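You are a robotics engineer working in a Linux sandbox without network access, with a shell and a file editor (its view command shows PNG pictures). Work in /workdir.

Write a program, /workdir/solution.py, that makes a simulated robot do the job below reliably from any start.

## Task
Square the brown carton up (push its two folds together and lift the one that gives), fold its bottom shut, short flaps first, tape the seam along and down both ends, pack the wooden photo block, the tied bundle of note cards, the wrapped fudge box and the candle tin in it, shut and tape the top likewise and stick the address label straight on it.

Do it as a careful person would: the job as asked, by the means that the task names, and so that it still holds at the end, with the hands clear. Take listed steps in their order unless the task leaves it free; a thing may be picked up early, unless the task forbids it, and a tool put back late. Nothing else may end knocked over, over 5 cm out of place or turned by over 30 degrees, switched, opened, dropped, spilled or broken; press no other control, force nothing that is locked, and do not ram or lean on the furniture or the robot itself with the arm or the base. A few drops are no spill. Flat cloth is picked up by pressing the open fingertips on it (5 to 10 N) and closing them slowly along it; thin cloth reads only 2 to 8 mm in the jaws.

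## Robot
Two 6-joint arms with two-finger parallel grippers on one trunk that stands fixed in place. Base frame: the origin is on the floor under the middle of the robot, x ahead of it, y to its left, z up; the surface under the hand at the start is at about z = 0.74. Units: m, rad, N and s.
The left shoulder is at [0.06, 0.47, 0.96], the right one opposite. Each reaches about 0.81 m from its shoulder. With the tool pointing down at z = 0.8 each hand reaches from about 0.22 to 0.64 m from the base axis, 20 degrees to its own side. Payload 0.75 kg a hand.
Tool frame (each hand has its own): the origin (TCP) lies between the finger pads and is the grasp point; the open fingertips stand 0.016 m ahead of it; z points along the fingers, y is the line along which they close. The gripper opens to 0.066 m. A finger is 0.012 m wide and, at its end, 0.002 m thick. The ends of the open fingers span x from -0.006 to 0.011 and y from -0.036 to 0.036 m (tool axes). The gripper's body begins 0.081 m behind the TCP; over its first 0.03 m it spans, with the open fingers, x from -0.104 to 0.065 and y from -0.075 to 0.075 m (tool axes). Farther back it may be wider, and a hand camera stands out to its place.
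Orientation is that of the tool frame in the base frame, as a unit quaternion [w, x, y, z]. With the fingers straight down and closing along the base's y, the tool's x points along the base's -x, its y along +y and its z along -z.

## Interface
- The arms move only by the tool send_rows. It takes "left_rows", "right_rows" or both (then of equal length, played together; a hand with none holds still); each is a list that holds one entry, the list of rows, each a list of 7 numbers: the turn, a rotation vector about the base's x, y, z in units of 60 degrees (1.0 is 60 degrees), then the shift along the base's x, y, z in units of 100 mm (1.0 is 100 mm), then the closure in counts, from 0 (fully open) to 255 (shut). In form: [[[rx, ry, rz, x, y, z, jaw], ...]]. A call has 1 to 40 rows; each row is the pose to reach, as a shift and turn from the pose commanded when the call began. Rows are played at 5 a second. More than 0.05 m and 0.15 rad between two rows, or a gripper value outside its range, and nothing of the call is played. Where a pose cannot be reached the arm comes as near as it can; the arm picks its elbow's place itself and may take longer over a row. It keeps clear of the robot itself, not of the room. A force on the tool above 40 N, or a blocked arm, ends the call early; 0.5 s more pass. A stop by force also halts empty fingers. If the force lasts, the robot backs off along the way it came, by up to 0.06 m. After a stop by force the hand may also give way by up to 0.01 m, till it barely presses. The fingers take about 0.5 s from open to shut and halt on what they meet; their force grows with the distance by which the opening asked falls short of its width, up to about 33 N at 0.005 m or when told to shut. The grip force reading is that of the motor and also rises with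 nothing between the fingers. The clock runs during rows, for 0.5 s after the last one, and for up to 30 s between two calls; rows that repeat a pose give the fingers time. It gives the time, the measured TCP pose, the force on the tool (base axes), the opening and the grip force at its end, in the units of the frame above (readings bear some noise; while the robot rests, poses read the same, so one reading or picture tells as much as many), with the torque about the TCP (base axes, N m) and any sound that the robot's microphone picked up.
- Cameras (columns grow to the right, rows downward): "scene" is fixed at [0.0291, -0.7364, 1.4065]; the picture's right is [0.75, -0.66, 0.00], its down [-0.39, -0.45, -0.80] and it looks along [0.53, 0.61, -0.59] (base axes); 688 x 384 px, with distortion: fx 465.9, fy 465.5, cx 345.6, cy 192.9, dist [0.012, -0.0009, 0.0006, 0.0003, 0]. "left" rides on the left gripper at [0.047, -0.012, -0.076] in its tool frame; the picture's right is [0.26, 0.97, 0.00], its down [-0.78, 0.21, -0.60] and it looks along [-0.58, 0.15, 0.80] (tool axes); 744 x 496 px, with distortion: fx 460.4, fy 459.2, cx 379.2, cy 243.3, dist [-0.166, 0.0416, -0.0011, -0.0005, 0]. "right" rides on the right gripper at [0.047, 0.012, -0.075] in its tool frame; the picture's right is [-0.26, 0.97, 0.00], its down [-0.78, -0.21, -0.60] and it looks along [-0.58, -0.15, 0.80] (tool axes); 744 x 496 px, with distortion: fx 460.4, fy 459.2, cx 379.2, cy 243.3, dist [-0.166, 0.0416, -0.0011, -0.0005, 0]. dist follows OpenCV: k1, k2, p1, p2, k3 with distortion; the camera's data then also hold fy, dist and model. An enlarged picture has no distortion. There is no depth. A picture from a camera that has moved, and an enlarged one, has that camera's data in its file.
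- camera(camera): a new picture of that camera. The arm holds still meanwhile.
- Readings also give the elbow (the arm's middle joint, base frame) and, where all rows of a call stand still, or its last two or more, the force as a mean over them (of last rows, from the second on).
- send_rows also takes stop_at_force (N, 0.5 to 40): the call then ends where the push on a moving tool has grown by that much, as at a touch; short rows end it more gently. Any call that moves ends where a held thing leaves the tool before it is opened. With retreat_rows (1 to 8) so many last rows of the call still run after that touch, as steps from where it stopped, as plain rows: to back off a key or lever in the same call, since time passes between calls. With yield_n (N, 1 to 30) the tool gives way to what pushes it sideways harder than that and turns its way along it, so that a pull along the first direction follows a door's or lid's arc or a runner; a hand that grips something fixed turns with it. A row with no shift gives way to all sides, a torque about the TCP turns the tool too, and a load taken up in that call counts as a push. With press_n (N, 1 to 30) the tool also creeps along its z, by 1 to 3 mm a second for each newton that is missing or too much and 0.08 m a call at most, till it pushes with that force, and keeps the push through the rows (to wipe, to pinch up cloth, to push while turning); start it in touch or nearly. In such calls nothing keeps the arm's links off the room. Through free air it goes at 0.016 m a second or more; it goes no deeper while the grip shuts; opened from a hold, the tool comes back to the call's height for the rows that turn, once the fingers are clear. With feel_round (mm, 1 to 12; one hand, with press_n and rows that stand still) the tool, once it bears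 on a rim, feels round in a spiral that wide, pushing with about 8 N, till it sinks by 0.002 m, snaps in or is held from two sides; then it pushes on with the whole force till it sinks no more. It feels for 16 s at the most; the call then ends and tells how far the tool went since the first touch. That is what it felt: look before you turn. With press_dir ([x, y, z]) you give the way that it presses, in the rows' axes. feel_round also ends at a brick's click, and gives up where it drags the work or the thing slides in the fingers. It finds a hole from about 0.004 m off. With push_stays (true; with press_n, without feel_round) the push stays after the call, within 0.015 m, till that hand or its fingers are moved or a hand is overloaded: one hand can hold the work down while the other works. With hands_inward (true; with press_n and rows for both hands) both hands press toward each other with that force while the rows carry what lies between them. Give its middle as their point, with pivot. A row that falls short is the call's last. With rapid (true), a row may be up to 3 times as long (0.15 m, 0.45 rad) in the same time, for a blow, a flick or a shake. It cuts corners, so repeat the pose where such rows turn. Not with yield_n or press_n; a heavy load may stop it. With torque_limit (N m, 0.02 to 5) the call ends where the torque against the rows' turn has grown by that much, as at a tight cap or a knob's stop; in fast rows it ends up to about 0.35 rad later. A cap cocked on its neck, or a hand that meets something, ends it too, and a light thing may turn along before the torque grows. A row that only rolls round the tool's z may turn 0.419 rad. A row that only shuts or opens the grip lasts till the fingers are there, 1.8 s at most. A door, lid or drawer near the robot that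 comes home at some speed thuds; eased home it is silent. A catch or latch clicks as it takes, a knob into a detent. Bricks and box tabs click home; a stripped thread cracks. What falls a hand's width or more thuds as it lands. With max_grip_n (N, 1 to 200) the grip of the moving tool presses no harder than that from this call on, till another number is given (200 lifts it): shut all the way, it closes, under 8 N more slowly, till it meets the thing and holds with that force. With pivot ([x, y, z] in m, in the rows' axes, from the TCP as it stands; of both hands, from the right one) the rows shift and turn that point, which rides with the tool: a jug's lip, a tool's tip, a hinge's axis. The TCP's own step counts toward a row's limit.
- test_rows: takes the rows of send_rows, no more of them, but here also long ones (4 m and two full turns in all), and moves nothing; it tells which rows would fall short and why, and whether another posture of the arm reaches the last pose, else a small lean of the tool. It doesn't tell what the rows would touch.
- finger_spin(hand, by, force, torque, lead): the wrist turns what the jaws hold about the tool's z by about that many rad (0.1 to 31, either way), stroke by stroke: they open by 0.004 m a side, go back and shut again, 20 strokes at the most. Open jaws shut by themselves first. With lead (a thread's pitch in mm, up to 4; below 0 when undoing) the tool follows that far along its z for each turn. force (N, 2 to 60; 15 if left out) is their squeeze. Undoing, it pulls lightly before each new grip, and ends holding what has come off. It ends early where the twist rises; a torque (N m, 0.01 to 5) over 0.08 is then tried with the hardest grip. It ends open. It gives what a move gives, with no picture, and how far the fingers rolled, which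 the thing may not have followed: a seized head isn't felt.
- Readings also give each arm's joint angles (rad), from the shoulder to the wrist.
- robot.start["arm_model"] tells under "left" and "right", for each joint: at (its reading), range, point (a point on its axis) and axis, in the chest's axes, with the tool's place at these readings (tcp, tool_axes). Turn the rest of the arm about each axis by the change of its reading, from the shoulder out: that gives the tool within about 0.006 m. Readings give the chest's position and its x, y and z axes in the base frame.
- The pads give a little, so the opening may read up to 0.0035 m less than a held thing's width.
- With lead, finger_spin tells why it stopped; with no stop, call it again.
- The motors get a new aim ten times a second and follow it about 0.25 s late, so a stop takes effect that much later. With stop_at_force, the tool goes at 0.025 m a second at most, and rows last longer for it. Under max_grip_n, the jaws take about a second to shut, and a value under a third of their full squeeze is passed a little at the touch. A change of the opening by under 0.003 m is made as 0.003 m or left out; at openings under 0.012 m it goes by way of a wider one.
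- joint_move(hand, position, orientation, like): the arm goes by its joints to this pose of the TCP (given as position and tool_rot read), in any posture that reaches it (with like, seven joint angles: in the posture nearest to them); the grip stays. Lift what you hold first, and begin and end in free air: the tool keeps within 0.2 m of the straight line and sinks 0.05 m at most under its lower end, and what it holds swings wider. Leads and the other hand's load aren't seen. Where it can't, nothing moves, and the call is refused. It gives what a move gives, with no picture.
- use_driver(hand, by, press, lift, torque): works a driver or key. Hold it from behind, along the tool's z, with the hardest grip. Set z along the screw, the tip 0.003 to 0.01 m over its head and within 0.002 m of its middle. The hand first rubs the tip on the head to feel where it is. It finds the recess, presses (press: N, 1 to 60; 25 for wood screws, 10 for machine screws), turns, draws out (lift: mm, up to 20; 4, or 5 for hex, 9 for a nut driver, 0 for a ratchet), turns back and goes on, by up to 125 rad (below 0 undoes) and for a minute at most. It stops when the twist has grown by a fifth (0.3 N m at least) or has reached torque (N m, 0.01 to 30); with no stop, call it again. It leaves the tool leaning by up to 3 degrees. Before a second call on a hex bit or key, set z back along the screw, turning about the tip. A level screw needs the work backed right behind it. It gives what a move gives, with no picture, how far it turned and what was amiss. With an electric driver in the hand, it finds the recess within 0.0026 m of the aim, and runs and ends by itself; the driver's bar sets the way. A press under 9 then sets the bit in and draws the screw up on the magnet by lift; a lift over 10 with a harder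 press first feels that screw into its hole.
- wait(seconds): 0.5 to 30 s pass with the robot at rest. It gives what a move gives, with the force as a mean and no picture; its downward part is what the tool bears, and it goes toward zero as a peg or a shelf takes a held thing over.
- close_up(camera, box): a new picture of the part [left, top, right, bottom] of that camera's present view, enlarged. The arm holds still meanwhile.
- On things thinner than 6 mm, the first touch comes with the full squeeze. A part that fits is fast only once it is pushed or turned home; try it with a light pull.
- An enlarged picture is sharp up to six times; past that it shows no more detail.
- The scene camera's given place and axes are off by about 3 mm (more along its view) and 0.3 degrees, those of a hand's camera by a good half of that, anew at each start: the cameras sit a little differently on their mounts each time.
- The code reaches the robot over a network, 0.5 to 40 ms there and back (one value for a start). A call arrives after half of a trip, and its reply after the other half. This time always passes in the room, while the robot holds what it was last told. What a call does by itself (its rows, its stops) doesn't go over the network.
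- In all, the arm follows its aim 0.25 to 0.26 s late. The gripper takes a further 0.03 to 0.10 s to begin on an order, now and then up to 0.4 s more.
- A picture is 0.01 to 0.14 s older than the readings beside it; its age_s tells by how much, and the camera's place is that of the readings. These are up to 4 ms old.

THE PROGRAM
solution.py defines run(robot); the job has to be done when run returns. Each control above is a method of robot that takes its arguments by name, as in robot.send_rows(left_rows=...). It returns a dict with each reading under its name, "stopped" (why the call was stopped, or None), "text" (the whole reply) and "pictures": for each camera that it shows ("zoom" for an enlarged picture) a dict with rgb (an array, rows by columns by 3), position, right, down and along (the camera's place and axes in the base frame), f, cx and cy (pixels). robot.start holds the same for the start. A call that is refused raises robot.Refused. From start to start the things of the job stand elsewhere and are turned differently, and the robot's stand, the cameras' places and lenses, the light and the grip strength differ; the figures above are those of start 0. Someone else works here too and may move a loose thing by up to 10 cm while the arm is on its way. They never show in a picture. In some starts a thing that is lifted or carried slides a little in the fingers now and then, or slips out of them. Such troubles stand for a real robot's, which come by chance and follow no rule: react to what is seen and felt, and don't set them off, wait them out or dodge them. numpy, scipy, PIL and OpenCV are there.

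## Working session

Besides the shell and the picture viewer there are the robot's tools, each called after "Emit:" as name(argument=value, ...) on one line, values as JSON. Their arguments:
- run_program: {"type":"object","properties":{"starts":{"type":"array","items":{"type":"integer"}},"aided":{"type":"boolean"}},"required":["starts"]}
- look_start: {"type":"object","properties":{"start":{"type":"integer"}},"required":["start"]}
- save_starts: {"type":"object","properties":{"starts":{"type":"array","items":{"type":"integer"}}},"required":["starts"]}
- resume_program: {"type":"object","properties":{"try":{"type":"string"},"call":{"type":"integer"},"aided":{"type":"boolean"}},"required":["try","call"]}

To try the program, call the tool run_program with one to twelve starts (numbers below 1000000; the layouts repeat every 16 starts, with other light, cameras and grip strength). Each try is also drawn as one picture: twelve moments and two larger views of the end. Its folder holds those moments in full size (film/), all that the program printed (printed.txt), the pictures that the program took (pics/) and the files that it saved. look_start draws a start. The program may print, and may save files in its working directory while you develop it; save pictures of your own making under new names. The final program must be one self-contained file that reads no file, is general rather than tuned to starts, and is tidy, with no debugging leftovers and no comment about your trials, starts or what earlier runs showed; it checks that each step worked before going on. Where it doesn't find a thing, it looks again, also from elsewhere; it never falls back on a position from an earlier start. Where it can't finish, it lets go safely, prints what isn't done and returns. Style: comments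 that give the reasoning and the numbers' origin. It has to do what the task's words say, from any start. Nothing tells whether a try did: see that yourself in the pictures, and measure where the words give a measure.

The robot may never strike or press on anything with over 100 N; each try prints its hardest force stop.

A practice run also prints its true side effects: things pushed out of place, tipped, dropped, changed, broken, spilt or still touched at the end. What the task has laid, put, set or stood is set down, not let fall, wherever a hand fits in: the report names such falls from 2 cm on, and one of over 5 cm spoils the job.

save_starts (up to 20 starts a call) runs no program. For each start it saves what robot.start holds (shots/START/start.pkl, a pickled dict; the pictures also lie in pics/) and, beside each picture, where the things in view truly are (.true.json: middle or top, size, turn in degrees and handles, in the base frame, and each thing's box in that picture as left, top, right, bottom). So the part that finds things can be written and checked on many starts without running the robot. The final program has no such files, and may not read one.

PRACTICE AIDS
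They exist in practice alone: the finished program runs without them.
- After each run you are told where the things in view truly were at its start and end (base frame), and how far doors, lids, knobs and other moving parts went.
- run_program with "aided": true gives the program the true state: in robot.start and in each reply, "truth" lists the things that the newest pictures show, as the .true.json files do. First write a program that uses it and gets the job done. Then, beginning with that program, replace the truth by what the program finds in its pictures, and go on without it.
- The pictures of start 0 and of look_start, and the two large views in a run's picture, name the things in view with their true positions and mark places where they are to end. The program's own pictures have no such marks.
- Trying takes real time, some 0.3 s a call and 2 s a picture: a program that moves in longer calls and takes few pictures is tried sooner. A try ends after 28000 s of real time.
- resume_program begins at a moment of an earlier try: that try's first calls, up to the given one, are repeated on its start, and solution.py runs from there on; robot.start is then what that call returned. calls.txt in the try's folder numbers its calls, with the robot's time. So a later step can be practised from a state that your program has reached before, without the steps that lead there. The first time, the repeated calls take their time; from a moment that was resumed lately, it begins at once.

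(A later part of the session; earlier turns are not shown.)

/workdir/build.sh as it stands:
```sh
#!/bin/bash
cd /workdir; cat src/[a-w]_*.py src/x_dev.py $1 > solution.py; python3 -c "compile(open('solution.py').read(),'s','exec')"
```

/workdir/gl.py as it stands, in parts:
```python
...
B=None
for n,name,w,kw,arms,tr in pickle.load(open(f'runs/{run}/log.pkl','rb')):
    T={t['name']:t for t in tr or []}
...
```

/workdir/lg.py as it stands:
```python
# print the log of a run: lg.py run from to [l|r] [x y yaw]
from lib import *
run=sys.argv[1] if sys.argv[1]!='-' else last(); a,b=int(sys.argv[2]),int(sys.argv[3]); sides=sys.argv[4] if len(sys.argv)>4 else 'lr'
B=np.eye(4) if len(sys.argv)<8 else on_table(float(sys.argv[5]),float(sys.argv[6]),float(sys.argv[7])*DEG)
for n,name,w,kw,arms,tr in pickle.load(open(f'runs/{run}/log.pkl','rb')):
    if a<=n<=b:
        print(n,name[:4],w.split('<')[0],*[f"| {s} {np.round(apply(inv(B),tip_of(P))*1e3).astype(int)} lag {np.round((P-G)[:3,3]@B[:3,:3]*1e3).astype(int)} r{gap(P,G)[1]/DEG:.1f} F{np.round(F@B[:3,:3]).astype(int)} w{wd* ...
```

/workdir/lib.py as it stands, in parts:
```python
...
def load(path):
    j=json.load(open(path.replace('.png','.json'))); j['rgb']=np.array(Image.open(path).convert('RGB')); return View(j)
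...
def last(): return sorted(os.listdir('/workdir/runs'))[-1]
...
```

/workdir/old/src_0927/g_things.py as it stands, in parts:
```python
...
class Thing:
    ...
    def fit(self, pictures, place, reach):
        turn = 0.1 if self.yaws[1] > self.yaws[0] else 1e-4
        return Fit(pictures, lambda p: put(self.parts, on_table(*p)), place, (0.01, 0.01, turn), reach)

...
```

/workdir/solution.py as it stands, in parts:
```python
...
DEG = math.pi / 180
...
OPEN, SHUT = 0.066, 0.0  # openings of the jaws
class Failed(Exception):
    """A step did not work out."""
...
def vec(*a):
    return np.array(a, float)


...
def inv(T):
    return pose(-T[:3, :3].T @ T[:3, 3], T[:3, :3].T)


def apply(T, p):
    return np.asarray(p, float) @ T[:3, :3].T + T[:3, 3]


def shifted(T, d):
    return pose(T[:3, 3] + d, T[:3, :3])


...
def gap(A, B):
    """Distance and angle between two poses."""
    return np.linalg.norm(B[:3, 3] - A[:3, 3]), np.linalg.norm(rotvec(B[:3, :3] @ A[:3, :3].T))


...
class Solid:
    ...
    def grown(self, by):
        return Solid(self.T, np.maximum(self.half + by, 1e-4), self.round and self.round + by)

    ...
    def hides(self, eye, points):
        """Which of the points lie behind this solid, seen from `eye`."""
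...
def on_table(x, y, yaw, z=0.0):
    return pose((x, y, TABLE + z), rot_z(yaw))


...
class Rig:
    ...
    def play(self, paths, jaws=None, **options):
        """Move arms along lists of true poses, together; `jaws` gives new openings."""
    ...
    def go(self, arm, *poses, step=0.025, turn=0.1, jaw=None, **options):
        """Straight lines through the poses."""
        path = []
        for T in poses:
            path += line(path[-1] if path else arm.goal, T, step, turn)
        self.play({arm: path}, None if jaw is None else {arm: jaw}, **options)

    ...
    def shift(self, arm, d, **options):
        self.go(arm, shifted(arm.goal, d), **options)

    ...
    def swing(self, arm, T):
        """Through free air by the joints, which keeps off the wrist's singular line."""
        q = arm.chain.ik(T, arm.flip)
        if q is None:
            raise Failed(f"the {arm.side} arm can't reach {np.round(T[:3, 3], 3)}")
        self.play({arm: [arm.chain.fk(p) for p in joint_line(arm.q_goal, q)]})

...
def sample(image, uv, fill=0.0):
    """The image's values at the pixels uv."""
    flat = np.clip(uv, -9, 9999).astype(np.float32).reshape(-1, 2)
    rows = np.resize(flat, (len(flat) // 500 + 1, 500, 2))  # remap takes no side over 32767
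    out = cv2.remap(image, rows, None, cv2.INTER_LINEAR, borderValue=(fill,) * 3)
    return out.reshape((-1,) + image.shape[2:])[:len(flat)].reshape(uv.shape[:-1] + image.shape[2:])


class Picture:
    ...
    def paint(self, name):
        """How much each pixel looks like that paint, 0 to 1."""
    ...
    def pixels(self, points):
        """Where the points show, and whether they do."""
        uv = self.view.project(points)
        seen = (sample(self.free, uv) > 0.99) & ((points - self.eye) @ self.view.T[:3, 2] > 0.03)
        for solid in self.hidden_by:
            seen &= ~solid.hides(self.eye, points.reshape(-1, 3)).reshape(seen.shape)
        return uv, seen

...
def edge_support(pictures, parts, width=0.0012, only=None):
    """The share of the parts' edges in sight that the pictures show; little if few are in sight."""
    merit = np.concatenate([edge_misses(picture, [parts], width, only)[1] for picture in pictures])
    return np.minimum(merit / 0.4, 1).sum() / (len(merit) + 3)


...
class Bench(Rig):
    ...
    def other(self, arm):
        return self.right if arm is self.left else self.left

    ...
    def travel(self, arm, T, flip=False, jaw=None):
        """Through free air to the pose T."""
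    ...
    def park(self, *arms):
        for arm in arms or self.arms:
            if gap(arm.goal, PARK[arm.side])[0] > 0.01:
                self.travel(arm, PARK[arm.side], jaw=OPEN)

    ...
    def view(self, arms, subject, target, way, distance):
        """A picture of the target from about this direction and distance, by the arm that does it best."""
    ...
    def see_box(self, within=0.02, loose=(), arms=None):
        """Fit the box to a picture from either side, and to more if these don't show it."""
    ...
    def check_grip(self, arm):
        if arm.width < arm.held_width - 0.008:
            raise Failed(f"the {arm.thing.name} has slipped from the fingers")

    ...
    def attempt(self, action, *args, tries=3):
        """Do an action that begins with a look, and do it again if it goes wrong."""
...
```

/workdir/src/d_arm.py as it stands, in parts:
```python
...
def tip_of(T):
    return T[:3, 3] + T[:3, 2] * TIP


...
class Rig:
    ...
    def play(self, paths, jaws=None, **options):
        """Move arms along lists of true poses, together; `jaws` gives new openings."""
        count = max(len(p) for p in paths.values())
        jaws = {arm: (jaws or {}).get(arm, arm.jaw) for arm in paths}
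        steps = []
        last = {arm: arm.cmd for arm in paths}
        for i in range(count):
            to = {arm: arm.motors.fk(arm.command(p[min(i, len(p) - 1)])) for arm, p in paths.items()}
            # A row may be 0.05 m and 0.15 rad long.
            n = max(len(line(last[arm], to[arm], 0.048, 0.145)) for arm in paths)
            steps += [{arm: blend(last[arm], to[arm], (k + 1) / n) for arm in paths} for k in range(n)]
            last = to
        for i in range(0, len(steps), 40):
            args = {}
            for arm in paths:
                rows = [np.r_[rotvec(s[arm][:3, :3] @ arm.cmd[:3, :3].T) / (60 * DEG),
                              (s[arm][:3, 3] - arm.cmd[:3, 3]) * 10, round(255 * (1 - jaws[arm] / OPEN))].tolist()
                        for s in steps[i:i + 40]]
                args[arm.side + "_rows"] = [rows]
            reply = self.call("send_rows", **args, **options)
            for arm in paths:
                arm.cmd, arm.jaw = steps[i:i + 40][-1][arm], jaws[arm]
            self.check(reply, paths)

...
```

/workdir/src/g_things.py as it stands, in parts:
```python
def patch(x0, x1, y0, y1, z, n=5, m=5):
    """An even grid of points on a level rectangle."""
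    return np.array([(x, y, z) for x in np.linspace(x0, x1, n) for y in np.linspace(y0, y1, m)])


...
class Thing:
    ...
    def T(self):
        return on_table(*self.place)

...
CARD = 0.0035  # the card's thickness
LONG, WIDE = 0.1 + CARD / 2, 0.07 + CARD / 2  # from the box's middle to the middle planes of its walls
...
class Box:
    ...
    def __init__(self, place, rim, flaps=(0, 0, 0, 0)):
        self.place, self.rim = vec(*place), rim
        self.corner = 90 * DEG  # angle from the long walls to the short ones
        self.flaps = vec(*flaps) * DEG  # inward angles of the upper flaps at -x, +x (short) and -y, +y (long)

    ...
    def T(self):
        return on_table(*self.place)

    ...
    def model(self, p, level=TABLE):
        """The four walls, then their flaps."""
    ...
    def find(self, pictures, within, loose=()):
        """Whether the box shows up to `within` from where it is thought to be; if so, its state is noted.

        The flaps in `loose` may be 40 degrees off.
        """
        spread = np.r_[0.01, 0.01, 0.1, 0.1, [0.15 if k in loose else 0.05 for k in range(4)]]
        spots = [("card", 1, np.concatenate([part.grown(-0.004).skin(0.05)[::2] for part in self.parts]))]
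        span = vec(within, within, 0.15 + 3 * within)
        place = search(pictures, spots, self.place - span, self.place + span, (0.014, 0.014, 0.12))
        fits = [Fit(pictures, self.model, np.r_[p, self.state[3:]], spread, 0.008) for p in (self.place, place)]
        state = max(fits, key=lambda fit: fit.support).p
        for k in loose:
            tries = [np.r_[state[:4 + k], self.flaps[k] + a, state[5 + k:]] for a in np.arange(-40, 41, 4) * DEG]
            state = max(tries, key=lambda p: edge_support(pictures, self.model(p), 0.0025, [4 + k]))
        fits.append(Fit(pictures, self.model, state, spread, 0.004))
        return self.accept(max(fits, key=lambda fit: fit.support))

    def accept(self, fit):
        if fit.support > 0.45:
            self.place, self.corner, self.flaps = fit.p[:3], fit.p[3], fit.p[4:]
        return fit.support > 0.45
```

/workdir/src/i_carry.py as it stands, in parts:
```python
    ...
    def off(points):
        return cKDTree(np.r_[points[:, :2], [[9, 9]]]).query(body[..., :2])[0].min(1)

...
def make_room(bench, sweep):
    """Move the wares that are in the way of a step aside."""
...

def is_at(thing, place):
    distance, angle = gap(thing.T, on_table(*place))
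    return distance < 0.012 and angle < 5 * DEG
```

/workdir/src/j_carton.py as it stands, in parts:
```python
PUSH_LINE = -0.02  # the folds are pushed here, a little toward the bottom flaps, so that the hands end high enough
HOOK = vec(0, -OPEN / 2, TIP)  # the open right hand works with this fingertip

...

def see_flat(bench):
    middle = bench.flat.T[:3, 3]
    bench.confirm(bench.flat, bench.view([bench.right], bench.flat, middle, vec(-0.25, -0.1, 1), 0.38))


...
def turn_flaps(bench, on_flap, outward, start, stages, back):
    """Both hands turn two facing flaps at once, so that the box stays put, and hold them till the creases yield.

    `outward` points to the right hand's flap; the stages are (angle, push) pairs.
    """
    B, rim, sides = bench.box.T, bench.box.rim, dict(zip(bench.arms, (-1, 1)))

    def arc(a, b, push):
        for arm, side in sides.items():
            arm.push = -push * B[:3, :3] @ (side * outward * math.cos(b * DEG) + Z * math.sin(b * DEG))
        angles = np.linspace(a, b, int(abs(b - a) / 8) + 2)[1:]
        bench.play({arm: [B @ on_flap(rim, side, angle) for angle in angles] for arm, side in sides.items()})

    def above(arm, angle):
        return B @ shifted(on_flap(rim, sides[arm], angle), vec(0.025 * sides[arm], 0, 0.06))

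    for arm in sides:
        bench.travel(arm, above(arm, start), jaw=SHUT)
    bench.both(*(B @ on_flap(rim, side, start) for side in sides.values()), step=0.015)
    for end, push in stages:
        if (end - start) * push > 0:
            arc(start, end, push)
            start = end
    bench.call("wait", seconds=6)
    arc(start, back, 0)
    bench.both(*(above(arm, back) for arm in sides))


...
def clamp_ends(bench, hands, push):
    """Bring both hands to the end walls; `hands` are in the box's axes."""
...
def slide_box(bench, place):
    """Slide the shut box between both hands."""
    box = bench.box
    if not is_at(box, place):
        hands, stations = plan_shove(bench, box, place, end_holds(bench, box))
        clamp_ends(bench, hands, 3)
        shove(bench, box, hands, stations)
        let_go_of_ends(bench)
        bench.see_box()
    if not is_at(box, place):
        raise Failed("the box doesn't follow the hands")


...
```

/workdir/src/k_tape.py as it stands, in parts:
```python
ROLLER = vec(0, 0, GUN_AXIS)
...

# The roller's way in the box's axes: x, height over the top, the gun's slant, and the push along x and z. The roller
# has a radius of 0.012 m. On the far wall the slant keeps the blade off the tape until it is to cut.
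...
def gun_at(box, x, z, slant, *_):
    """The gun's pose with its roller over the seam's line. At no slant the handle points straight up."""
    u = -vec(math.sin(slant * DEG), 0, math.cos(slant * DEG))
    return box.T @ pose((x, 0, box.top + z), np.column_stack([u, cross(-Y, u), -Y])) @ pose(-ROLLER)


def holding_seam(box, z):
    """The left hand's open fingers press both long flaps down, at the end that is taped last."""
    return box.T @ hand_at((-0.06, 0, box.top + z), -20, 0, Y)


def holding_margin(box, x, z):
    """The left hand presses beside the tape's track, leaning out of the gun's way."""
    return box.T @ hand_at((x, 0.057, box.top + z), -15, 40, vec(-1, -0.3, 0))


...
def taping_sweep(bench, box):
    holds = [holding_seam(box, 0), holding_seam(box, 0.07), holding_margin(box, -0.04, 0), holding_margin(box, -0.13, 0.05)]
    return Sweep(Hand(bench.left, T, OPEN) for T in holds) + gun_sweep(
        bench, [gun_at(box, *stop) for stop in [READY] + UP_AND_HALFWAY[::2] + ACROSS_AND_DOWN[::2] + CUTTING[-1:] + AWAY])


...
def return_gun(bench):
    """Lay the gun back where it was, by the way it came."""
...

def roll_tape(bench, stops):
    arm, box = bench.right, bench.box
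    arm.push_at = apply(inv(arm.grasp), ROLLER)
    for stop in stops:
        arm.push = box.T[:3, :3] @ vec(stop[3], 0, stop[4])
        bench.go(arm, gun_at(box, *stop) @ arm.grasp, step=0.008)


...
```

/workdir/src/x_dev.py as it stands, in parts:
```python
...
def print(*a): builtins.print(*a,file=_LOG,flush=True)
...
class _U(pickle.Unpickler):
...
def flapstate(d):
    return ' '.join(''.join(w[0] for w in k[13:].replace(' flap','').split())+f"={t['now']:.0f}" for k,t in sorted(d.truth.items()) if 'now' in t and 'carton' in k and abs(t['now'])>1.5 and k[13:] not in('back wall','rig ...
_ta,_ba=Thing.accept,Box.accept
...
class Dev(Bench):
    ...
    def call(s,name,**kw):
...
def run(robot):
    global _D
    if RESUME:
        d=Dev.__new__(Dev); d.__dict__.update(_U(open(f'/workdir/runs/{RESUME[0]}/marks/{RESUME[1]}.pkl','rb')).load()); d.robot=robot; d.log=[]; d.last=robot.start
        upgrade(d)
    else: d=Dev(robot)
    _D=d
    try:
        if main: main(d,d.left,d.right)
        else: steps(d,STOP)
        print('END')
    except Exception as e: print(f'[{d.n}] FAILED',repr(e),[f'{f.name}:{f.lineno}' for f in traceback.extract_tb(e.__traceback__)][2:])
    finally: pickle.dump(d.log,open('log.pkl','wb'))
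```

```bash
cd /workdir && python - <<'E'
import re
def sub(f,a,b,n=1):
    s=open(f).read(); assert s.count(a)>=1,(f,a); open(f,'w').write(s.replace(a,b) if n==0 else s.replace(a,b,n))
def between(f,a,b,new):
    s=open(f).read(); i=s.index(a); j=s.index(b,i) if b else len(s); open(f,'w').write(s[:i]+new+s[j:])
open('ed.py','w').write('''def sub(f,a,b):
    f='/workdir/src/'+f; s=open(f).read(); assert s.count(a)==1,(f,s.count(a),a); open(f,'w').write(s.replace(a,b))
def between(f,a,b,new):
    f='/workdir/src/'+f; s=open(f).read(); i=s.index(a); j=s.index(b,i) if b else len(s); open(f,'w').write(s[:i]+new+s[j:])
''')
k='src/k_tape.py'
between(k,"# The roller's way in the box's axes","READY =",'''# The roller's way in the box's axes: x, height over the top, the gun's slant, and the face that it presses on. Its
# radius is 0.012 m. A stop is given twice where a face is first met. On the far wall the slant keeps the blade off the
# tape; it bites at about -42 degrees, and with the roller any lower the roll would meet the box's edge before that.
FACES = {None: 0 * X, "near": -X, "top": -Z, "far": X}
UP_AND_HALFWAY = [(0.14, -0.055, 25, None), (0.1155, -0.055, 25, "near"), (0.1155, -0.055, 25, "near"),
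                  (0.1155, -0.03, 25, "near"), (0.1155, -0.002, 25, "near"), (0.116, 0.022, 25, None),
                  (0.095, 0.022, 20, None), (0.095, 0.012, 20, "top"), (0.095, 0.012, 20, "top"),
                  (0.06, 0.012, 10, "top"), (0.03, 0.012, 3, "top")]
ACROSS_AND_DOWN = [(-0.01, 0.012, -12, "top"), (-0.05, 0.012, -31, "top"), (-0.094, 0.012, -55, "top"),
                   (-0.124, 0.013, -58, None), (-0.124, -0.004, -58, None), (-0.1155, -0.004, -58, "far"),
                   (-0.1155, -0.004, -58, "far"), (-0.1155, -0.028, -58, "far"), (-0.1155, -0.053, -56, "far")]
CUTTING = [(-0.1155, z, slant, "far") for z in (-0.051, -0.042) for slant in range(-50, -29, 4)]
AWAY = [(-0.14, -0.05, -38, None), (-0.16, 0.04, -15, None), (-0.05, 0.09, 0, None)]
ROLLER_PUSH = 6  # the tape takes from about 4 N on
''')
sub(k,"CUTTING[-1:]","CUTTING[5:6]")
between(k,"def roll_tape(","",'''def roll_tape(bench, stops, misses):
    """`misses` tells for each face how far beyond its model the roller comes to rest; it is learnt on the way."""
    arm, box = bench.right, bench.box
    roller = arm.push_at = apply(inv(arm.grasp), ROLLER)
    for x, z, slant, face in stops:
        way = box.T[:3, :3] @ FACES[face]
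        arm.push = ROLLER_PUSH * way
        bench.go(arm, shifted(gun_at(box, x, z, slant), misses[face] * way) @ arm.grasp, step=0.008)
        bench.check_grip(arm)
        beyond = (apply(arm.pose, roller) - apply(arm.goal, roller)) @ way
        misses[face] = np.clip(misses[face] + 0.8 * beyond, -0.008, 0.02)


def lay_tape(bench):
    """The left hand holds the flaps shut while the right one rolls tape up one end, along the seam and down the other."""
    left, box, misses = bench.left, bench.box, dict.fromkeys(FACES, 0.0)
    bench.see_box(arms=[left])
    bench.travel(left, holding_seam(box, 0.07), jaw=OPEN)
    left.push = -14 * Z
    bench.go(left, holding_seam(box, 0.002), step=0.006)
    box.flaps[:] = 90 * DEG
    roll_tape(bench, UP_AND_HALFWAY, misses)
    # The tape now keeps the flaps down. The left hand makes way, but still has to hold the box against the tape's pull.
    left.push = np.zeros(3)
    bench.go(left, holding_seam(box, 0.03), shifted(holding_seam(box, 0.05), box.T[:3, :3] @ vec(-0.07, 0.03, 0)))
    bench.swing(left, holding_margin(box, -0.13, 0.05))
    bench.go(left, holding_margin(box, -0.04, 0.03), jaw=SHUT)
    left.push = -14 * Z
    bench.go(left, holding_margin(box, -0.04, 0.002), step=0.008)
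    roll_tape(bench, ACROSS_AND_DOWN, misses)
    for stop in CUTTING:
        roll_tape(bench, [stop], misses)
        if "snap" in bench.heard:
            break
    roll_tape(bench, AWAY[:2], misses)
    left.push = np.zeros(3)
    bench.shift(left, box.T[:3, :3] @ vec(0, 0.04, 0.04))
    bench.park(left)
    roll_tape(bench, AWAY[2:], misses)
    box.taped = True


def check_tape(bench):
    """Tape has to show on both sides of the seam all along it, and down to 0.04 m under the top on both ends."""
    box = bench.box
    pictures = bench.see_box()
    for arm, side in zip(bench.arms, (-1, 1)):
        target = apply(box.T, (side * LONG, 0, box.top - 0.02))
        pictures.append(bench.view([arm], box, target, box.T[:3, :3] @ vec(side, -0.3, 1), 0.3))
    parts = {"seam": patch(-0.09, 0.09, -0.006, 0.006, box.top, 10, 2)}
    for name, side in (("near end", 1), ("far end", -1)):
        parts[name] = np.array([(side * (LONG + CARD / 2), y, box.top - z) for y in (-0.006, 0.006) for z in (0.015, 0.028, 0.04)])
    for name, points in parts.items():
        points, taped = apply(box.T, points), 0
        for picture in pictures:  # in some, glare hides the tape's colour
            uv, seen = picture.pixels(points)
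            seen &= ~np.any([part.grown(-0.001).hides(picture.eye, points) for part in box.solids], axis=0)
            taped = np.maximum(taped, sample(picture.paint("orange"), uv) * seen)
        if np.mean(taped > 0.4) < 0.8:
            raise Failed(f"the tape isn't on the {name}")


def tape_once(bench):
    make_room(bench, taping_sweep(bench, bench.box))
    bench.park(bench.left)
    bench.attempt(take_gun)
    lay_tape(bench)
    return_gun(bench)
    check_tape(bench)


def tape_seam(bench):
    bench.attempt(tape_once, tries=2)
''')
j='src/j_carton.py'
between(j,"    B, rim, sides = bench.box.T, bench.box.rim, dict(zip(bench.arms, (-1, 1)))\n\n    def arc","    def above(arm, angle):",'''    B, rim, sides = bench.box.T, bench.box.rim, dict(zip(bench.arms, (-1, 1)))
    extra = dict.fromkeys(sides, 0.0)

    def arc(a, b, push):
        """Creases differ in stiffness, so each hand adds to its push by how far it lags. Gives the greater lag."""
        ways = {arm: -B[:3, :3] @ (side * outward * math.cos(b * DEG) + Z * math.sin(b * DEG)) for arm, side in sides.items()}
        for arm in sides:
            arm.push = (push + extra[arm]) * ways[arm]
        angles = np.linspace(a, b, int(abs(b - a) / 8) + 2)[1:]
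        bench.play({arm: [B @ on_flap(rim, side, angle) for angle in angles] for arm, side in sides.items()})
        for arm in sides:
            extra[arm] = np.clip(extra[arm] - STIFFNESS * arm.lag @ ways[arm], -8, 8)
        return max(abs(arm.lag @ ways[arm]) for arm in sides)

''')
sub(j,'''        if (end - start) * push > 0:
            arc(start, end, push)
            start = end
    bench.call("wait", seconds=6)
    arc(start, back, 0)
''','''        while (end - start) * push > 0:
            angle = start + np.clip(end - start, -18, 18)
            for _ in range(3):
                lag, start = arc(start, angle, push), angle
                if lag < 0.006:
                    break
            start = end if abs(end - start) < 1 else start
    bench.call("wait", seconds=6)
    extra.update(dict.fromkeys(sides, 0.0))
    arc(start, back, 0)
''')
sub(j,"HOOK = vec(","STIFFNESS = 350  # N/m, of an arm in its softest direction, round the shoulder\nHOOK = vec(")
sub(j,"clamp_ends(bench, hands, 3)","clamp_ends(bench, hands, 7)")
sub(j,'''    see_flat(bench)
    if not is_at(flat, place):''','''    see_flat(bench)
    if not is_at(flat, place, 1.5):''')
sub('src/i_carry.py','''def is_at(thing, place):
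    distance, angle = gap(thing.T, on_table(*place))
    return distance < 0.012 and angle < 5 * DEG''','''def is_at(thing, place, slack=1.0):
    distance, angle = gap(thing.T, on_table(*place))
    return distance < 0.012 * slack and angle < 5 * DEG * slack''')
g='src/g_things.py'
sub(g,"        self.corner = 90 * DEG  # angle from","        self.taped = False\n        self.corner = 90 * DEG  # angle from")
sub(g,"The flaps in `loose` may be 40 degrees off.","The flaps in `loose` may stand at any angle.")
sub(g,"[0.15 if k in loose else 0.05 for k in range(4)]]","[1e-3 if self.taped else 0.15 if k in loose else 0.05 for k in range(4)]]")
between(g,"            tries = [np.r_[state[:4 + k]","        fits.append(","""            tries = [np.r_[state[:4 + k], a, state[5 + k:]] for a in np.arange(-90, 111, 4) * DEG]
            state = max(tries, key=lambda p: edge_support(pictures, self.model(p), 0.0025, [4 + k]) -
                        0.1 * abs(p[4 + k] - self.flaps[k]))
""")
sub(g,'''        if fit.support > 0.45:
            self.place, self.corner, self.flaps = fit.p[:3], fit.p[3], fit.p[4:]
        return fit.support > 0.45''','''        seen = fit.support > 0.58
        if seen:
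            self.place, self.corner, self.flaps = fit.p[:3], fit.p[3], fit.p[4:]
        return seen''')
x='src/x_dev.py'
sub(x,'''        d=Dev.__new__(Dev); d.__dict__.update(_U(open(f'/workdir/runs/{RESUME[0]}/marks/{RESUME[1]}.pkl','rb')).load()); d.robot=robot; d.log=[]; d.last=robot.start
''','''        c=[_U(open(f'/workdir/runs/{r}/marks/{m}.pkl','rb')).load() for r,m in (RESUME if isinstance(RESUME,list) else [RESUME])]
        d=Dev.__new__(Dev); d.__dict__.update(min(c,key=lambda st:abs(st['t']-robot.start.get('time',0))+1e3*np.linalg.norm(st['left'].read[:3,3]-robot.start.get('left_position',0)))); d.robot=robot; d.log=[]; d.last=robot.start; d.said=None
        if d.box and not hasattr(d.box,'taped'): d.box.taped=False
''')
E
cat > /tmp/e.py <<'E'
RESUME=[('065_start11',6),('065_start0',6),('065_start9',7)]
STOP=8
E
./build.sh /tmp/e.py; python -m pyflakes solution.py | head; grep "mark 6" runs/065_start11/out.txt runs/065_start0/out.txt
```

```text
runs/065_start11/out.txt:== mark 6 call 185 t 417
runs/065_start0/out.txt:== mark 6 call 185 t 397
python3.13: No module named pyflakes
```

Emit:
resume_program(try="065_start11", call=185, aided=true)

```text
start 11: the program ran to its end; ended at 779 s after 105 calls; force stops 0; side effects: none; picture: runs/073_start11/film.png
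truly, at the start (base frame, m): brown carton middle [0.48, -0.063, 0.742], turned -69.0 degrees; wooden photo block middle [0.357, 0.183, 0.752], turned -88.0 degrees; brown carton inside top [0.441, -0.078, 0.813], turned -69.0 degrees; tied bundle of note cards middle [0.498, 0.123, 0.75], turned -100.0 degrees; wrapped fudge box middle [0.344, 0.267, 0.757], turned 54.0 degrees; candle tin middle [0.491, 0.306, 0.757], turned -110.0 degrees; address label middle [0.602, 0.214, 0.815], turned -98.0 degrees; brown carton left bottom flap middle [0.395, -0.064, 0.748], turned to 0.0 degrees (shut 90.0, open 0.0); brown carton front bottom flap middle [0.402, -0.093, 0.742], turned to 0.0 degrees (shut 90.0, open 0.0); brown carton left wall middle [0.469, -0.035, 0.748], turned to 2.0 degrees (shut 90.0, open 0.0); label feeder middle [0.628, 0.21, 0.777], turned -98.0 degrees; brown carton back bottom flap middle [0.452, -0.224, 0.751], turned to 0.0 degrees (shut 90.0, open 0.0); brown carton back wall middle [0.53, -0.194, 0.751], turned to 178.0 degrees (shut 90.0, open 0.0); brown carton left top flap middle [0.544, -0.007, 0.748], turned to 0.0 degrees (shut 90.0, open 0.0); brown carton front top flap middle [0.559, -0.034, 0.742], turned to 0.0 degrees (shut 90.0, open 0.0)
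truly, at the end (base frame, m): brown carton middle [0.444, -0.094, 0.859], turned 34.0 degrees; wooden photo block middle [0.551, 0.369, 0.752], turned 91.0 degrees; brown carton inside top [0.404, -0.034, 0.901], turned 34.0 degrees; tied bundle of note cards middle [0.502, 0.225, 0.75], turned -90.0 degrees; wrapped fudge box middle [0.393, 0.352, 0.757], turned 57.0 degrees; candle tin middle [0.491, 0.306, 0.757], turned -110.0 degrees; address label middle [0.602, 0.214, 0.815], turned -98.0 degrees; brown carton back bottom flap middle [0.442, 0.049, 0.943], turned to 1.3 degrees (shut 90.0, open 0.0); brown carton left bottom flap middle [0.358, -0.078, 0.939], turned to -0.2 degrees (shut 90.0, open 0.0); brown carton front bottom flap middle [0.444, -0.093, 0.943], turned to 0.6 degrees (shut 90.0, open 0.0); brown carton right bottom flap middle [0.528, 0.033, 0.939], turned to -0.1 degrees (shut 90.0, open 0.0); brown carton back wall middle [0.442, 0.049, 0.859], turned to 123.5 degrees (shut 90.0, open 0.0); brown carton left wall middle [0.358, -0.078, 0.859], turned to 56.5 degrees (shut 90.0, open 0.0); brown carton right wall middle [0.528, 0.033, 0.859], turned to 56.5 degrees (shut 90.0, open 0.0); brown carton back top flap middle [0.442, 0.049, 0.775], turned to 0.1 degrees (shut 90.0, open 0.0); brown carton left top flap middle [0.358, -0.078, 0.779], turned to 0.0 degrees (shut 90.0, open 0.0)
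truly, parts that move: brown carton left bottom flap turns from 90 (shut) to 0 (open) degrees: 0 at the start, -1.5 to 11.6 on the way, -0.2 at the end; brown carton front bottom flap turns from 90 (shut) to 0 (open) degrees: 0 at the start, -5.5 to 1.9 on the way, 0.6 at the end; brown carton left wall turns from 90 (shut) to 0 (open) degrees: 2 at the start, 2 to 130.9 on the way, 56.5 at the end; brown carton back bottom flap turns from 90 (shut) to 0 (open) degrees: 0 at the start, -1.5 to 2.3 on the way, 1.3 at the end; brown carton back wall turns from 90 (shut) to 0 (open) degrees: 178 at the start, 49.1 to 178 on the way, 123.5 at the end; brown carton left top flap turns from 90 (shut) to 0 (open) degrees: 0 at the start, 0 to 0 on the way, 0 at the end; brown carton front top flap turns from 90 (shut) to 0 (open) degrees: 0 at the start, -0.7 to 3 on the way, 1.3 at the end; brown carton back top flap turns from 90 (shut) to 0 (open) degrees: 0 at the start, -2 to 0.6 on the way, 0.1 at the end
```

```bash
cd /workdir && export OMP_NUM_THREADS=1 OPENBLAS_NUM_THREADS=1; cut -c1-200 runs/073_start11/out.txt; python lg.py 073_start11 186 216 lr 0.389 -0.062 -50 | cut -c1-170
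```

```text
[223]   NOT box [ 0.373 -0.053] [-39.  84.  62.  92.  -0.   1.] sup 0.26 err [-23.4  -4.2] -58.7 | lw=58 @find<see_box<fold_short_flaps
[225]   NOT box [ 0.476 -0.098] [-41.  93.  32.  47.   3.  -4.] sup 0.24 err [ 80.2 -49.1] -60.5 | lw=58 @find<see_box<fold_short_flaps
[227]   NOT box [ 0.391 -0.057] [-48.  86.  59.  18.  -5.   0.] sup 0.23 err [-4.6 -7.5] -68.0 | lw=58 @find<see_box<fold_short_flaps
[227] RETRY: the box can't be made out
[254]   NOT box [ 0.389 -0.057] [-51.  89.  11.  18.  -1.  -5.] sup 0.26 err [-11.4 -19.4] -79.2 | lw=56 @find<see_box<fold_short_flaps
[256]   NOT box [ 0.389 -0.059] [-51.  89.   6.  20.  -0.  -6.] sup 0.22 err [-10.8 -21.3] -78.6 | lw=56 @find<see_box<fold_short_flaps
[258]   NOT box [ 0.473 -0.034] [-25.  92.  90.  30.   1.  -3.] sup 0.23 err [72.8  3.9] -53.5 | lw=56 @find<see_box<fold_short_flaps
[258] RETRY: the box can't be made out
[286]   NOT box [ 0.39  -0.059] [-50.  88.   6.  22.   0.  -4.] sup 0.24 err [-14.1 -24.7] -84.1 | lw=56 @find<see_box<fold_short_flaps
[288]   NOT box [ 0.482 -0.046] [-52.  86.   1.  54.  -4. -12.] sup 0.38 err [ 78.2 -12.2] -86.3 | lw=56 @find<see_box<fold_short_flaps
[290]   NOT box [0.456 0.002] [-89.  93.   7.  58.  -1.  -1.] sup 0.32 err [51.8 35.7] 56.6 | lw=56 @find<see_box<fold_short_flaps
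[290] FAILED Failed("the box can't be made out") ['shut_flaps:2389', 'attempt:1404', 'fold_short_flaps:1867', 'see_box:1375']
186 send turn_flaps | l [-146   11  266] lag [-1 -3 -2] r0.6 F[-4  1 -2] w66 | r [  13 -133  386] lag [ 0 -2  0] r0.7 F[-1  1  0] w66
187 send turn_flaps | l [-146   12  267] lag [ 0 -2 -1] r0.2 F[-2  0  0] w0 | r [  13 -133  386] lag [ 0 -2  0] r0.7 F[-1  1  0] w66
188 send turn_flaps | l [-145   11  268] lag [ 1 -2  0] r0.2 F[-2  2  0] w0 | r [147  15 268] lag [ 1 -1  1] r0.5 F[-3 -9 -3] w66
189 send turn_flaps | l [-145   11  268] lag [ 1 -3  0] r0.2 F[-1  0  0] w0 | r [147  16 269] lag [1 0 1] r0.3 F[0 2 1] w0
190 send turn_flaps | l [-121   14  206] lag [-1  0 -2] r0.4 F[1 0 2] w0 | r [122  16 206] lag [ 1  0 -2] r0.3 F[2 8 2] w0
191 send arc | l [-106   14  212] lag [-1  0 -1] r0.1 F[-7  1  0] w0 | r [ 99  17 210] lag [-7  1 -3] r0.7 F[4 9 0] w0
192 send arc | l [-106   14  213] lag [0 0 0] r0.1 F[-6  1 -1] w0 | r [ 99  16 210] lag [-7  1 -2] r0.3 F[4 9 0] w0
193 send arc | l [-105   14  213] lag [0 0 0] r0.1 F[-5  0  0] w0 | r [107  14 210] lag [ 1 -1 -2] r0.6 F[ 1  1 -2] w0
194 send arc | l [-92  13 210] lag [-2 -1 -1] r0.3 F[-8  1  0] w0 | r [107  16 209] lag [16  0 -2] r1.6 F[5 9 1] w0
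195 send arc | l [-92  13 210] lag [-2 -1 -2] r0.4 F[-8  1  1] w0 | r [ 95  16 209] lag [ 4  0 -2] r0.7 F[5 6 1] w0
196 send arc | l [-84  15 207] lag [-1  0 -2] r0.2 F[-7  0 -1] w0 | r [ 71  14 204] lag [-12  -1  -4] r1.2 F[3 9 1] w0
197 send arc | l [-83  16 207] lag [ 0  1 -2] r0.3 F[-6  2  0] w0 | r [ 79  14 204] lag [-5 -1 -5] r0.8 F[ 1  2 -2] w0
198 send arc | l [-83  16 207] lag [ 0  1 -2] r0.3 F[-7  1 -1] w0 | r [ 87  15 206] lag [ 3  0 -3] r0.7 F[1 8 0] w0
199 send arc | l [-72  15 195] lag [-1  0 -6] r0.9 F[-6  0  0] w0 | r [ 74  16 197] lag [ 3  1 -3] r0.5 F[2 8 1] w0
200 send arc | l [-64  15 183] lag [-2  1 -8] r0.9 F[-8  1  0] w0 | r [ 70  15 187] lag [ 7  0 -3] r0.8 F[3 9 0] w0
201 send arc | l [-61  15 171] lag [-4  0 -7] r0.9 F[-7  1  0] w0 | r [ 64  15 177] lag [ 6 -1 -1] r0.8 F[3 6 1] w0
202 send arc | l [-60  14 170] lag [-3  0 -8] r1.2 F[-6  1 -1] w0 | r [ 63  15 176] lag [ 6 -1 -2] r0.8 F[3 7 1] w0
203 send arc | l [-59  14 172] lag [-2  0 -6] r1.0 F[-6  1 -2] w0 | r [ 63  15 176] lag [ 5 -1 -2] r0.8 F[2 7 1] w0
204 send arc | l [-55  14 169] lag [ 1 -1  4] r0.6 F[-8  1  0] w0 | r [ 63  16 167] lag [6 1 3] r0.7 F[4 6 4] w0
205 send arc | l [-59  14 154] lag [-1 -1  2] r0.5 F[-8  0  0] w0 | r [ 67  16 160] lag [9 0 8] r1.4 F[2 1 2] w0
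206 send arc | l [-64  13 143] lag [-1 -2  2] r0.2 F[-8  1  0] w0 | r [ 79  15 146] lag [15 -1  4] r1.7 F[1 1 1] w0
207 send arc | l [-64  13 143] lag [-1 -2  1] r0.3 F[-9  1  0] w0 | r [ 76  13 146] lag [13 -2  4] r1.3 F[ 1 -4  0] w0
208 send arc | l [-69  10 143] lag [ 2 -4 11] r1.2 F[-10   1   6] w0 | r [ 79  17 144] lag [ 7  1 11] r1.3 F[ 2 -2  8] w0
209 send arc | l [-69  10 143] lag [ 2 -4 11] r1.0 F[-8  0  8] w0 | r [ 79  17 144] lag [ 6  1 11] r1.4 F[3 1 6] w0
210 send arc | l [-68  10 143] lag [ 3 -5 11] r1.2 F[ 0  0 12] w0 | r [ 79  17 144] lag [ 6  1 11] r1.4 F[2 2 6] w0
211 send arc | l [-72  11 143] lag [ 3 -3 14] r1.6 F[ 6 -1 16] w0 | r [ 77  20 144] lag [ 1  4 15] r2.3 F[ 1  3 13] w0
212 send arc | l [-73  11 143] lag [ 1 -3 13] r1.4 F[ 6  0 18] w0 | r [ 77  20 144] lag [ 1  4 15] r2.3 F[ 0  2 11] w0
213 send arc | l [-74  12 143] lag [ 1 -3 14] r1.2 F[ 2  1 20] w0 | r [ 78  19 144] lag [ 2  3 15] r2.2 F[-1  4 14] w0
214 wait turn_flaps | l [-75  12 143] lag [ 0 -3 14] r1.1 F[ 3  2 20] w0 | r [ 79  19 144] lag [ 3  3 15] r2.2 F[-1  3 14] w0
215 send arc | l [-63  15 188] lag [-1  1 -2] r0.4 F[ 6 -1  0] w0 | r [ 62  16 191] lag [0 0 1] r0.4 F[-1 -7 -1] w0
216 send turn_flaps | l [-88  14 250] lag [-1  0  0] r0.1 F[ 0  0 -3] w0 | r [ 87  15 248] lag [ 0 -1 -2] r0.1 F[-2 -5 -2] w0
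```

View /workdir/runs/073_start11/film.png

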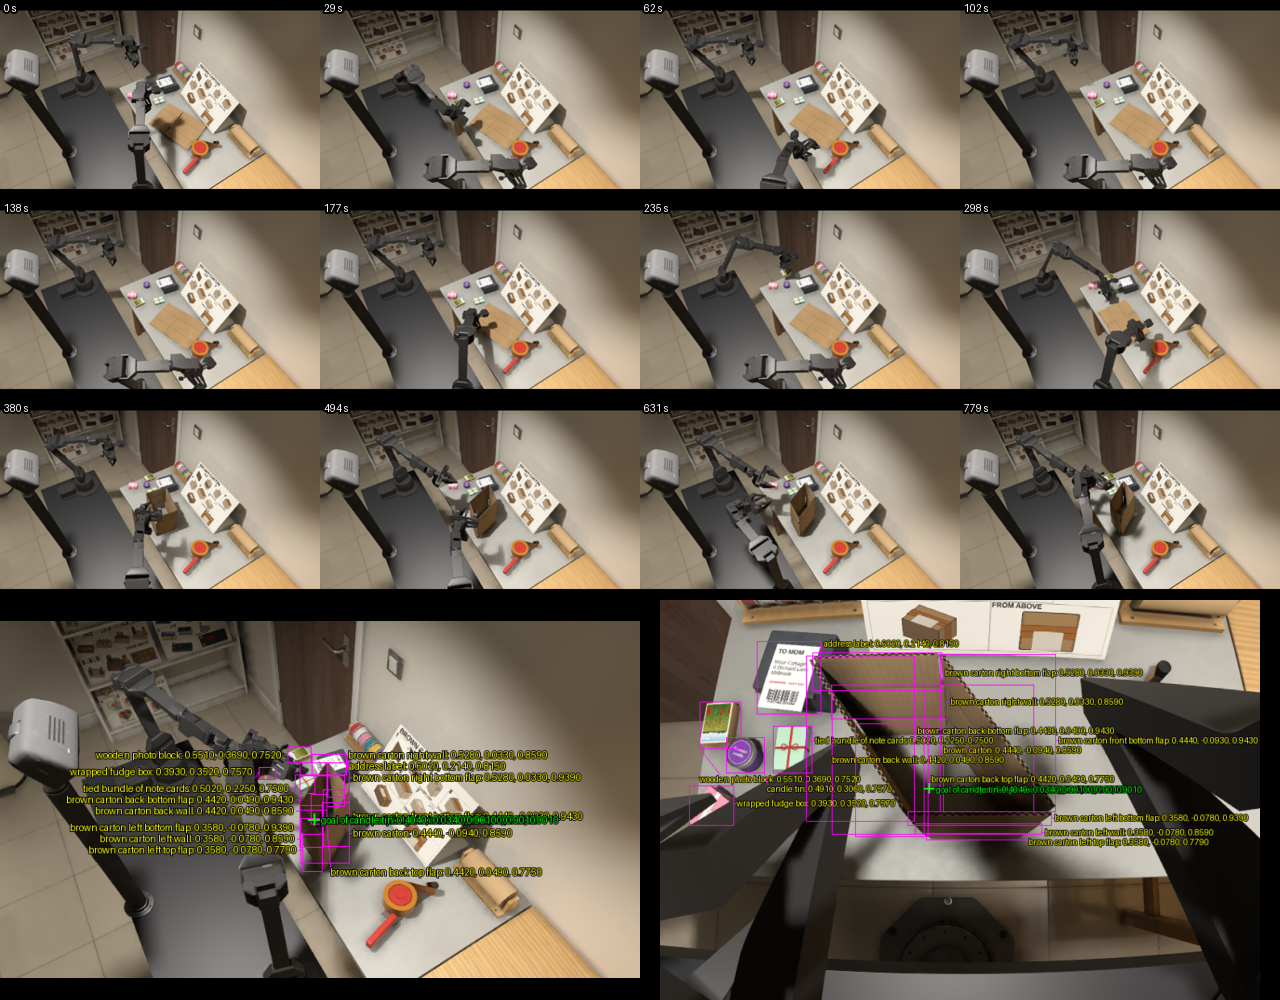

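```bash
cd /workdir && export OMP_NUM_THREADS=1 OPENBLAS_NUM_THREADS=1; cat > bl.py <<'E'
# box truth per call, with the tips in the true box's axes: bl.py run from to
from lib import *
run=sys.argv[1] if sys.argv[1]!='-' else last(); a,b=int(sys.argv[2]),int(sys.argv[3])
for n,name,w,kw,arms,tr in pickle.load(open(f'runs/{run}/log.pkl','rb')):
    T={t['name']:t for t in tr or []}
    if a<=n<=b and 'brown carton inside' in T and name=='send_rows':
        t=T['brown carton inside']; y=t['yaw']*DEG
        if math.cos(y+60*DEG)<0: y+=math.pi
        B=on_table(*t['top'][:2],y)
        fl=' '.join(''.join(w[0] for w in k[13:].replace(' flap','').split())+f"={t['now']:.0f}" for k,t in sorted(T.items()) if 'now' in t and 'carton' in k and abs(t['now'])>1.5 and k[13:] not in('back wall','right wall'))
        print(n,w.split('<')[0][:8],np.round(B[:2,3]*1e3).astype(int),f'{y/DEG:.0f}',fl,*[f"| {np.round(apply(inv(B),tip_of(P))*1e3).astype(int)} lag {np.round((P-G)[:3,3]@B[:3,:3]*1e3).astype(int)}" for (P,G,F,wd) in arms])
E
python bl.py 073_start11 189 200; for s in 11 0; do echo; python bl.py 065_start$s 189 197; done; echo; python bl.py 065_start9 206 214; echo; python bl.py 065_start8 192 200
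```

```text
189 turn_fla [385 -63] -50 lw=90 | [-143   15  268] lag [ 1 -3  0] | [149  20 269] lag [1 0 1]
190 turn_fla [385 -63] -50 lw=90 | [-119   17  206] lag [-1  0 -2] | [123  20 206] lag [ 1  0 -2]
191 arc [383 -61] -49 lb=4 lw=89 rb=2 | [-101   20  212] lag [-1  0 -1] | [104  19 210] lag [-7  1 -3]
192 arc [383 -61] -49 lb=4 lw=88 rb=3 | [-101   20  213] lag [0 0 0] | [104  18 210] lag [-7  1 -2]
193 arc [383 -61] -49 lb=2 lw=87 | [-100   20  213] lag [0 0 0] | [112  16 210] lag [ 1 -1 -2]
194 arc [385 -65] -49 lb=8 lw=84 rb=6 | [-92  20 210] lag [-2 -1 -1] | [107  19 209] lag [16  0 -2]
195 arc [387 -51] -42 lb=12 lw=80 rb=13 | [-81  19 210] lag [-3 -1 -2] | [105  -4 209] lag [ 4  0 -2]
196 arc [362 -14] -21 lb=5 lw=47 rb=5 | [-24  18 207] lag [-1  0 -2] | [112 -57 204] lag [-11   5  -4]
197 arc [365 -21] -19 lb=2 lw=49 rb=2 | [-27  25 207] lag [ 0  1 -2] | [111 -60 204] lag [-5  1 -5]
198 arc [369 -28] -19 lb=2 lw=54 rb=2 | [-33  31 207] lag [ 0  1 -2] | [112 -57 206] lag [ 2 -2 -3]
199 arc [362 -19] -12 lb=3 lw=43 rb=3 | [-12  20 195] lag [-1  1 -6] | [104 -70 197] lag [ 3 -1 -3]
200 arc [359 -19] -9 lb=2 lw=38 | [ -2  16 183] lag [-1  2 -8] | [ 99 -72 187] lag [ 5 -5 -3]

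189 turn_fla [385 -63] -50 lw=90 | [-143   15  267] lag [ 1 -3 -1] | [148  20 269] lag [1 0 1]
190 turn_fla [385 -63] -50 lw=90 | [-119   17  206] lag [-1  0 -2] | [124  20 205] lag [ 1  0 -3]
191 arc [385 -65] -49 lb=23 lw=88 rb=15 | [-84  19 208] lag [-2 -2 -1] | [ 95  19 207] lag [11  0 -2]
192 arc [384 -48] -42 bb=-2 fb=-12 lb=56 lw=80 rb=25 | [-51  12 192] lag [-4 -3  1] | [104  -4 190] lag [26 -4  0]
193 arc [381 -48] -44 lb=122 lw=87 rb=11 | [-49  16 136] lag [-4  0 -5] | [108   7 164] lag [28  2 22]
194 arc [376 -40] -45 lb=131 lw=86 rb=10 | [-52  15 129] lag [-3  0  0] | [121   5 143] lag [19  2 14]
196 arc [359 -21] -46 lb=79 lw=87 rb=10 | [-11  12 189] lag [-1  0 -1] | [114   4 191] lag [0 0 1]
197 turn_fla [359 -21] -46 lb=79 lw=87 rb=10 | [-36  14 252] lag [0 1 1] | [139   2 248] lag [ 0  0 -3]

189 turn_fla [357 -80] -49 lw=89 | [-140   13  268] lag [ 2 -2  0] | [147  18 270] lag [0 1 1]
190 turn_fla [357 -80] -49 lw=89 | [-117   15  205] lag [ 0 -1 -3] | [123  16 207] lag [ 1 -1 -2]
191 arc [354 -80] -47 lb=23 lw=87 rb=15 | [-80  19 207] lag [-2 -2 -2] | [ 97  15 208] lag [ 8 -1 -1]
192 arc [353 -62] -40 bb=-3 fb=-13 lb=55 lw=78 rb=26 | [-45  10 191] lag [-4 -3  1] | [105 -10 190] lag [23 -5  0]
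193 arc [358 -69] -40 fb=-18 lb=70 lw=82 rb=11 | [-44  12 180] lag [ 6 -3 38] | [115  -4 163] lag [41 -2 21]
194 arc [354 -67] -43 bt=2 fb=-5 lb=96 lw=88 rb=13 | [-49  18 160] lag [ 9  3 31] | [119   2 142] lag [28  0 13]
196 arc [327 -40] -44 fb=-5 lb=87 lw=87 rb=10 | [ -8  14 188] lag [ 0  1 -2] | [116   4 190] lag [ 1  0 -1]
197 turn_fla [327 -40] -44 fb=-5 lb=87 lw=87 rb=10 | [-32  16 248] lag [ 2  1 -2] | [141  -1 249] lag [ 0 -2 -1]

206 turn_fla [351 -23] -50 lw=89 | [-140   20  267] lag [ 2  0 -1] | [150  24 269] lag [0 1 1]
207 turn_fla [351 -23] -50 lw=89 | [-117   20  205] lag [-1  0 -3] | [125  22 209] lag [0 0 1]
208 arc [350 -23] -48 lb=24 lw=88 rb=15 | [-80  23 206] lag [-2 -1 -2] | [ 99  20 207] lag [11  0 -2]
209 arc [349 -16] -47 bb=-2 fb=-5 lb=62 lw=85 rb=44 | [-54  19 187] lag [-3 -2 -3] | [ 89  16 190] lag [15  0  0]
210 arc [353 -21] -47 lb=130 lw=87 rb=132 | [-60  21 137] lag [-2  0 -4] | [ 78  16 139] lag [10  1 -3]
211 arc [353 -21] -47 lb=148 lw=87 rb=148 | [-71  22 128] lag [ 0  0 -1] | [ 85  17 131] lag [5 2 2]
213 arc [353 -21] -47 lb=91 lw=87 rb=92 | [-58  21 188] lag [ 0  1 -3] | [ 66  16 190] lag [-1  0  0]
214 turn_fla [353 -21] -47 lb=91 lw=87 rb=92 | [-81  21 249] lag [ 1 -1 -1] | [ 91  15 250] lag [-1  0 -1]

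192 turn_fla [387 -62] -50 lw=89 | [-143   18  266] lag [ 1  0 -1] | [154  20 268] lag [3 0 1]
193 turn_fla [387 -62] -50 lw=89 | [-121   18  206] lag [-2  0  0] | [127  20 204] lag [ 1 -1 -3]
194 arc [386 -61] -48 lb=24 lw=87 rb=15 | [-80  20 208] lag [-2 -1 -1] | [ 99  16 207] lag [10 -1 -2]
195 arc [385 -47] -42 bb=-2 fb=-13 lb=57 lw=79 rb=22 | [-48  14 191] lag [-4 -3  1] | [107  -3 189] lag [28 -4 -2]
196 arc [386 -47] -41 lb=123 lw=87 rb=12 | [-48  18 137] lag [-2  0 -5] | [111   1 164] lag [31  2 23]
197 arc [388 -45] -41 lb=139 lw=87 rb=20 | [-60  17 128] lag [-2  1 -1] | [111   2 163] lag [19  7 34]
199 arc [361 -20] -44 lb=74 lw=87 rb=8 | [ -9  13 188] lag [ 0  1 -3] | [114   1 188] lag [-1  0 -3]
200 turn_fla [361 -20] -44 lb=74 lw=87 rb=8 | [-33  14 248] lag [ 1 -1 -2] | [142  -3 247] lag [ 2 -1 -4]
```

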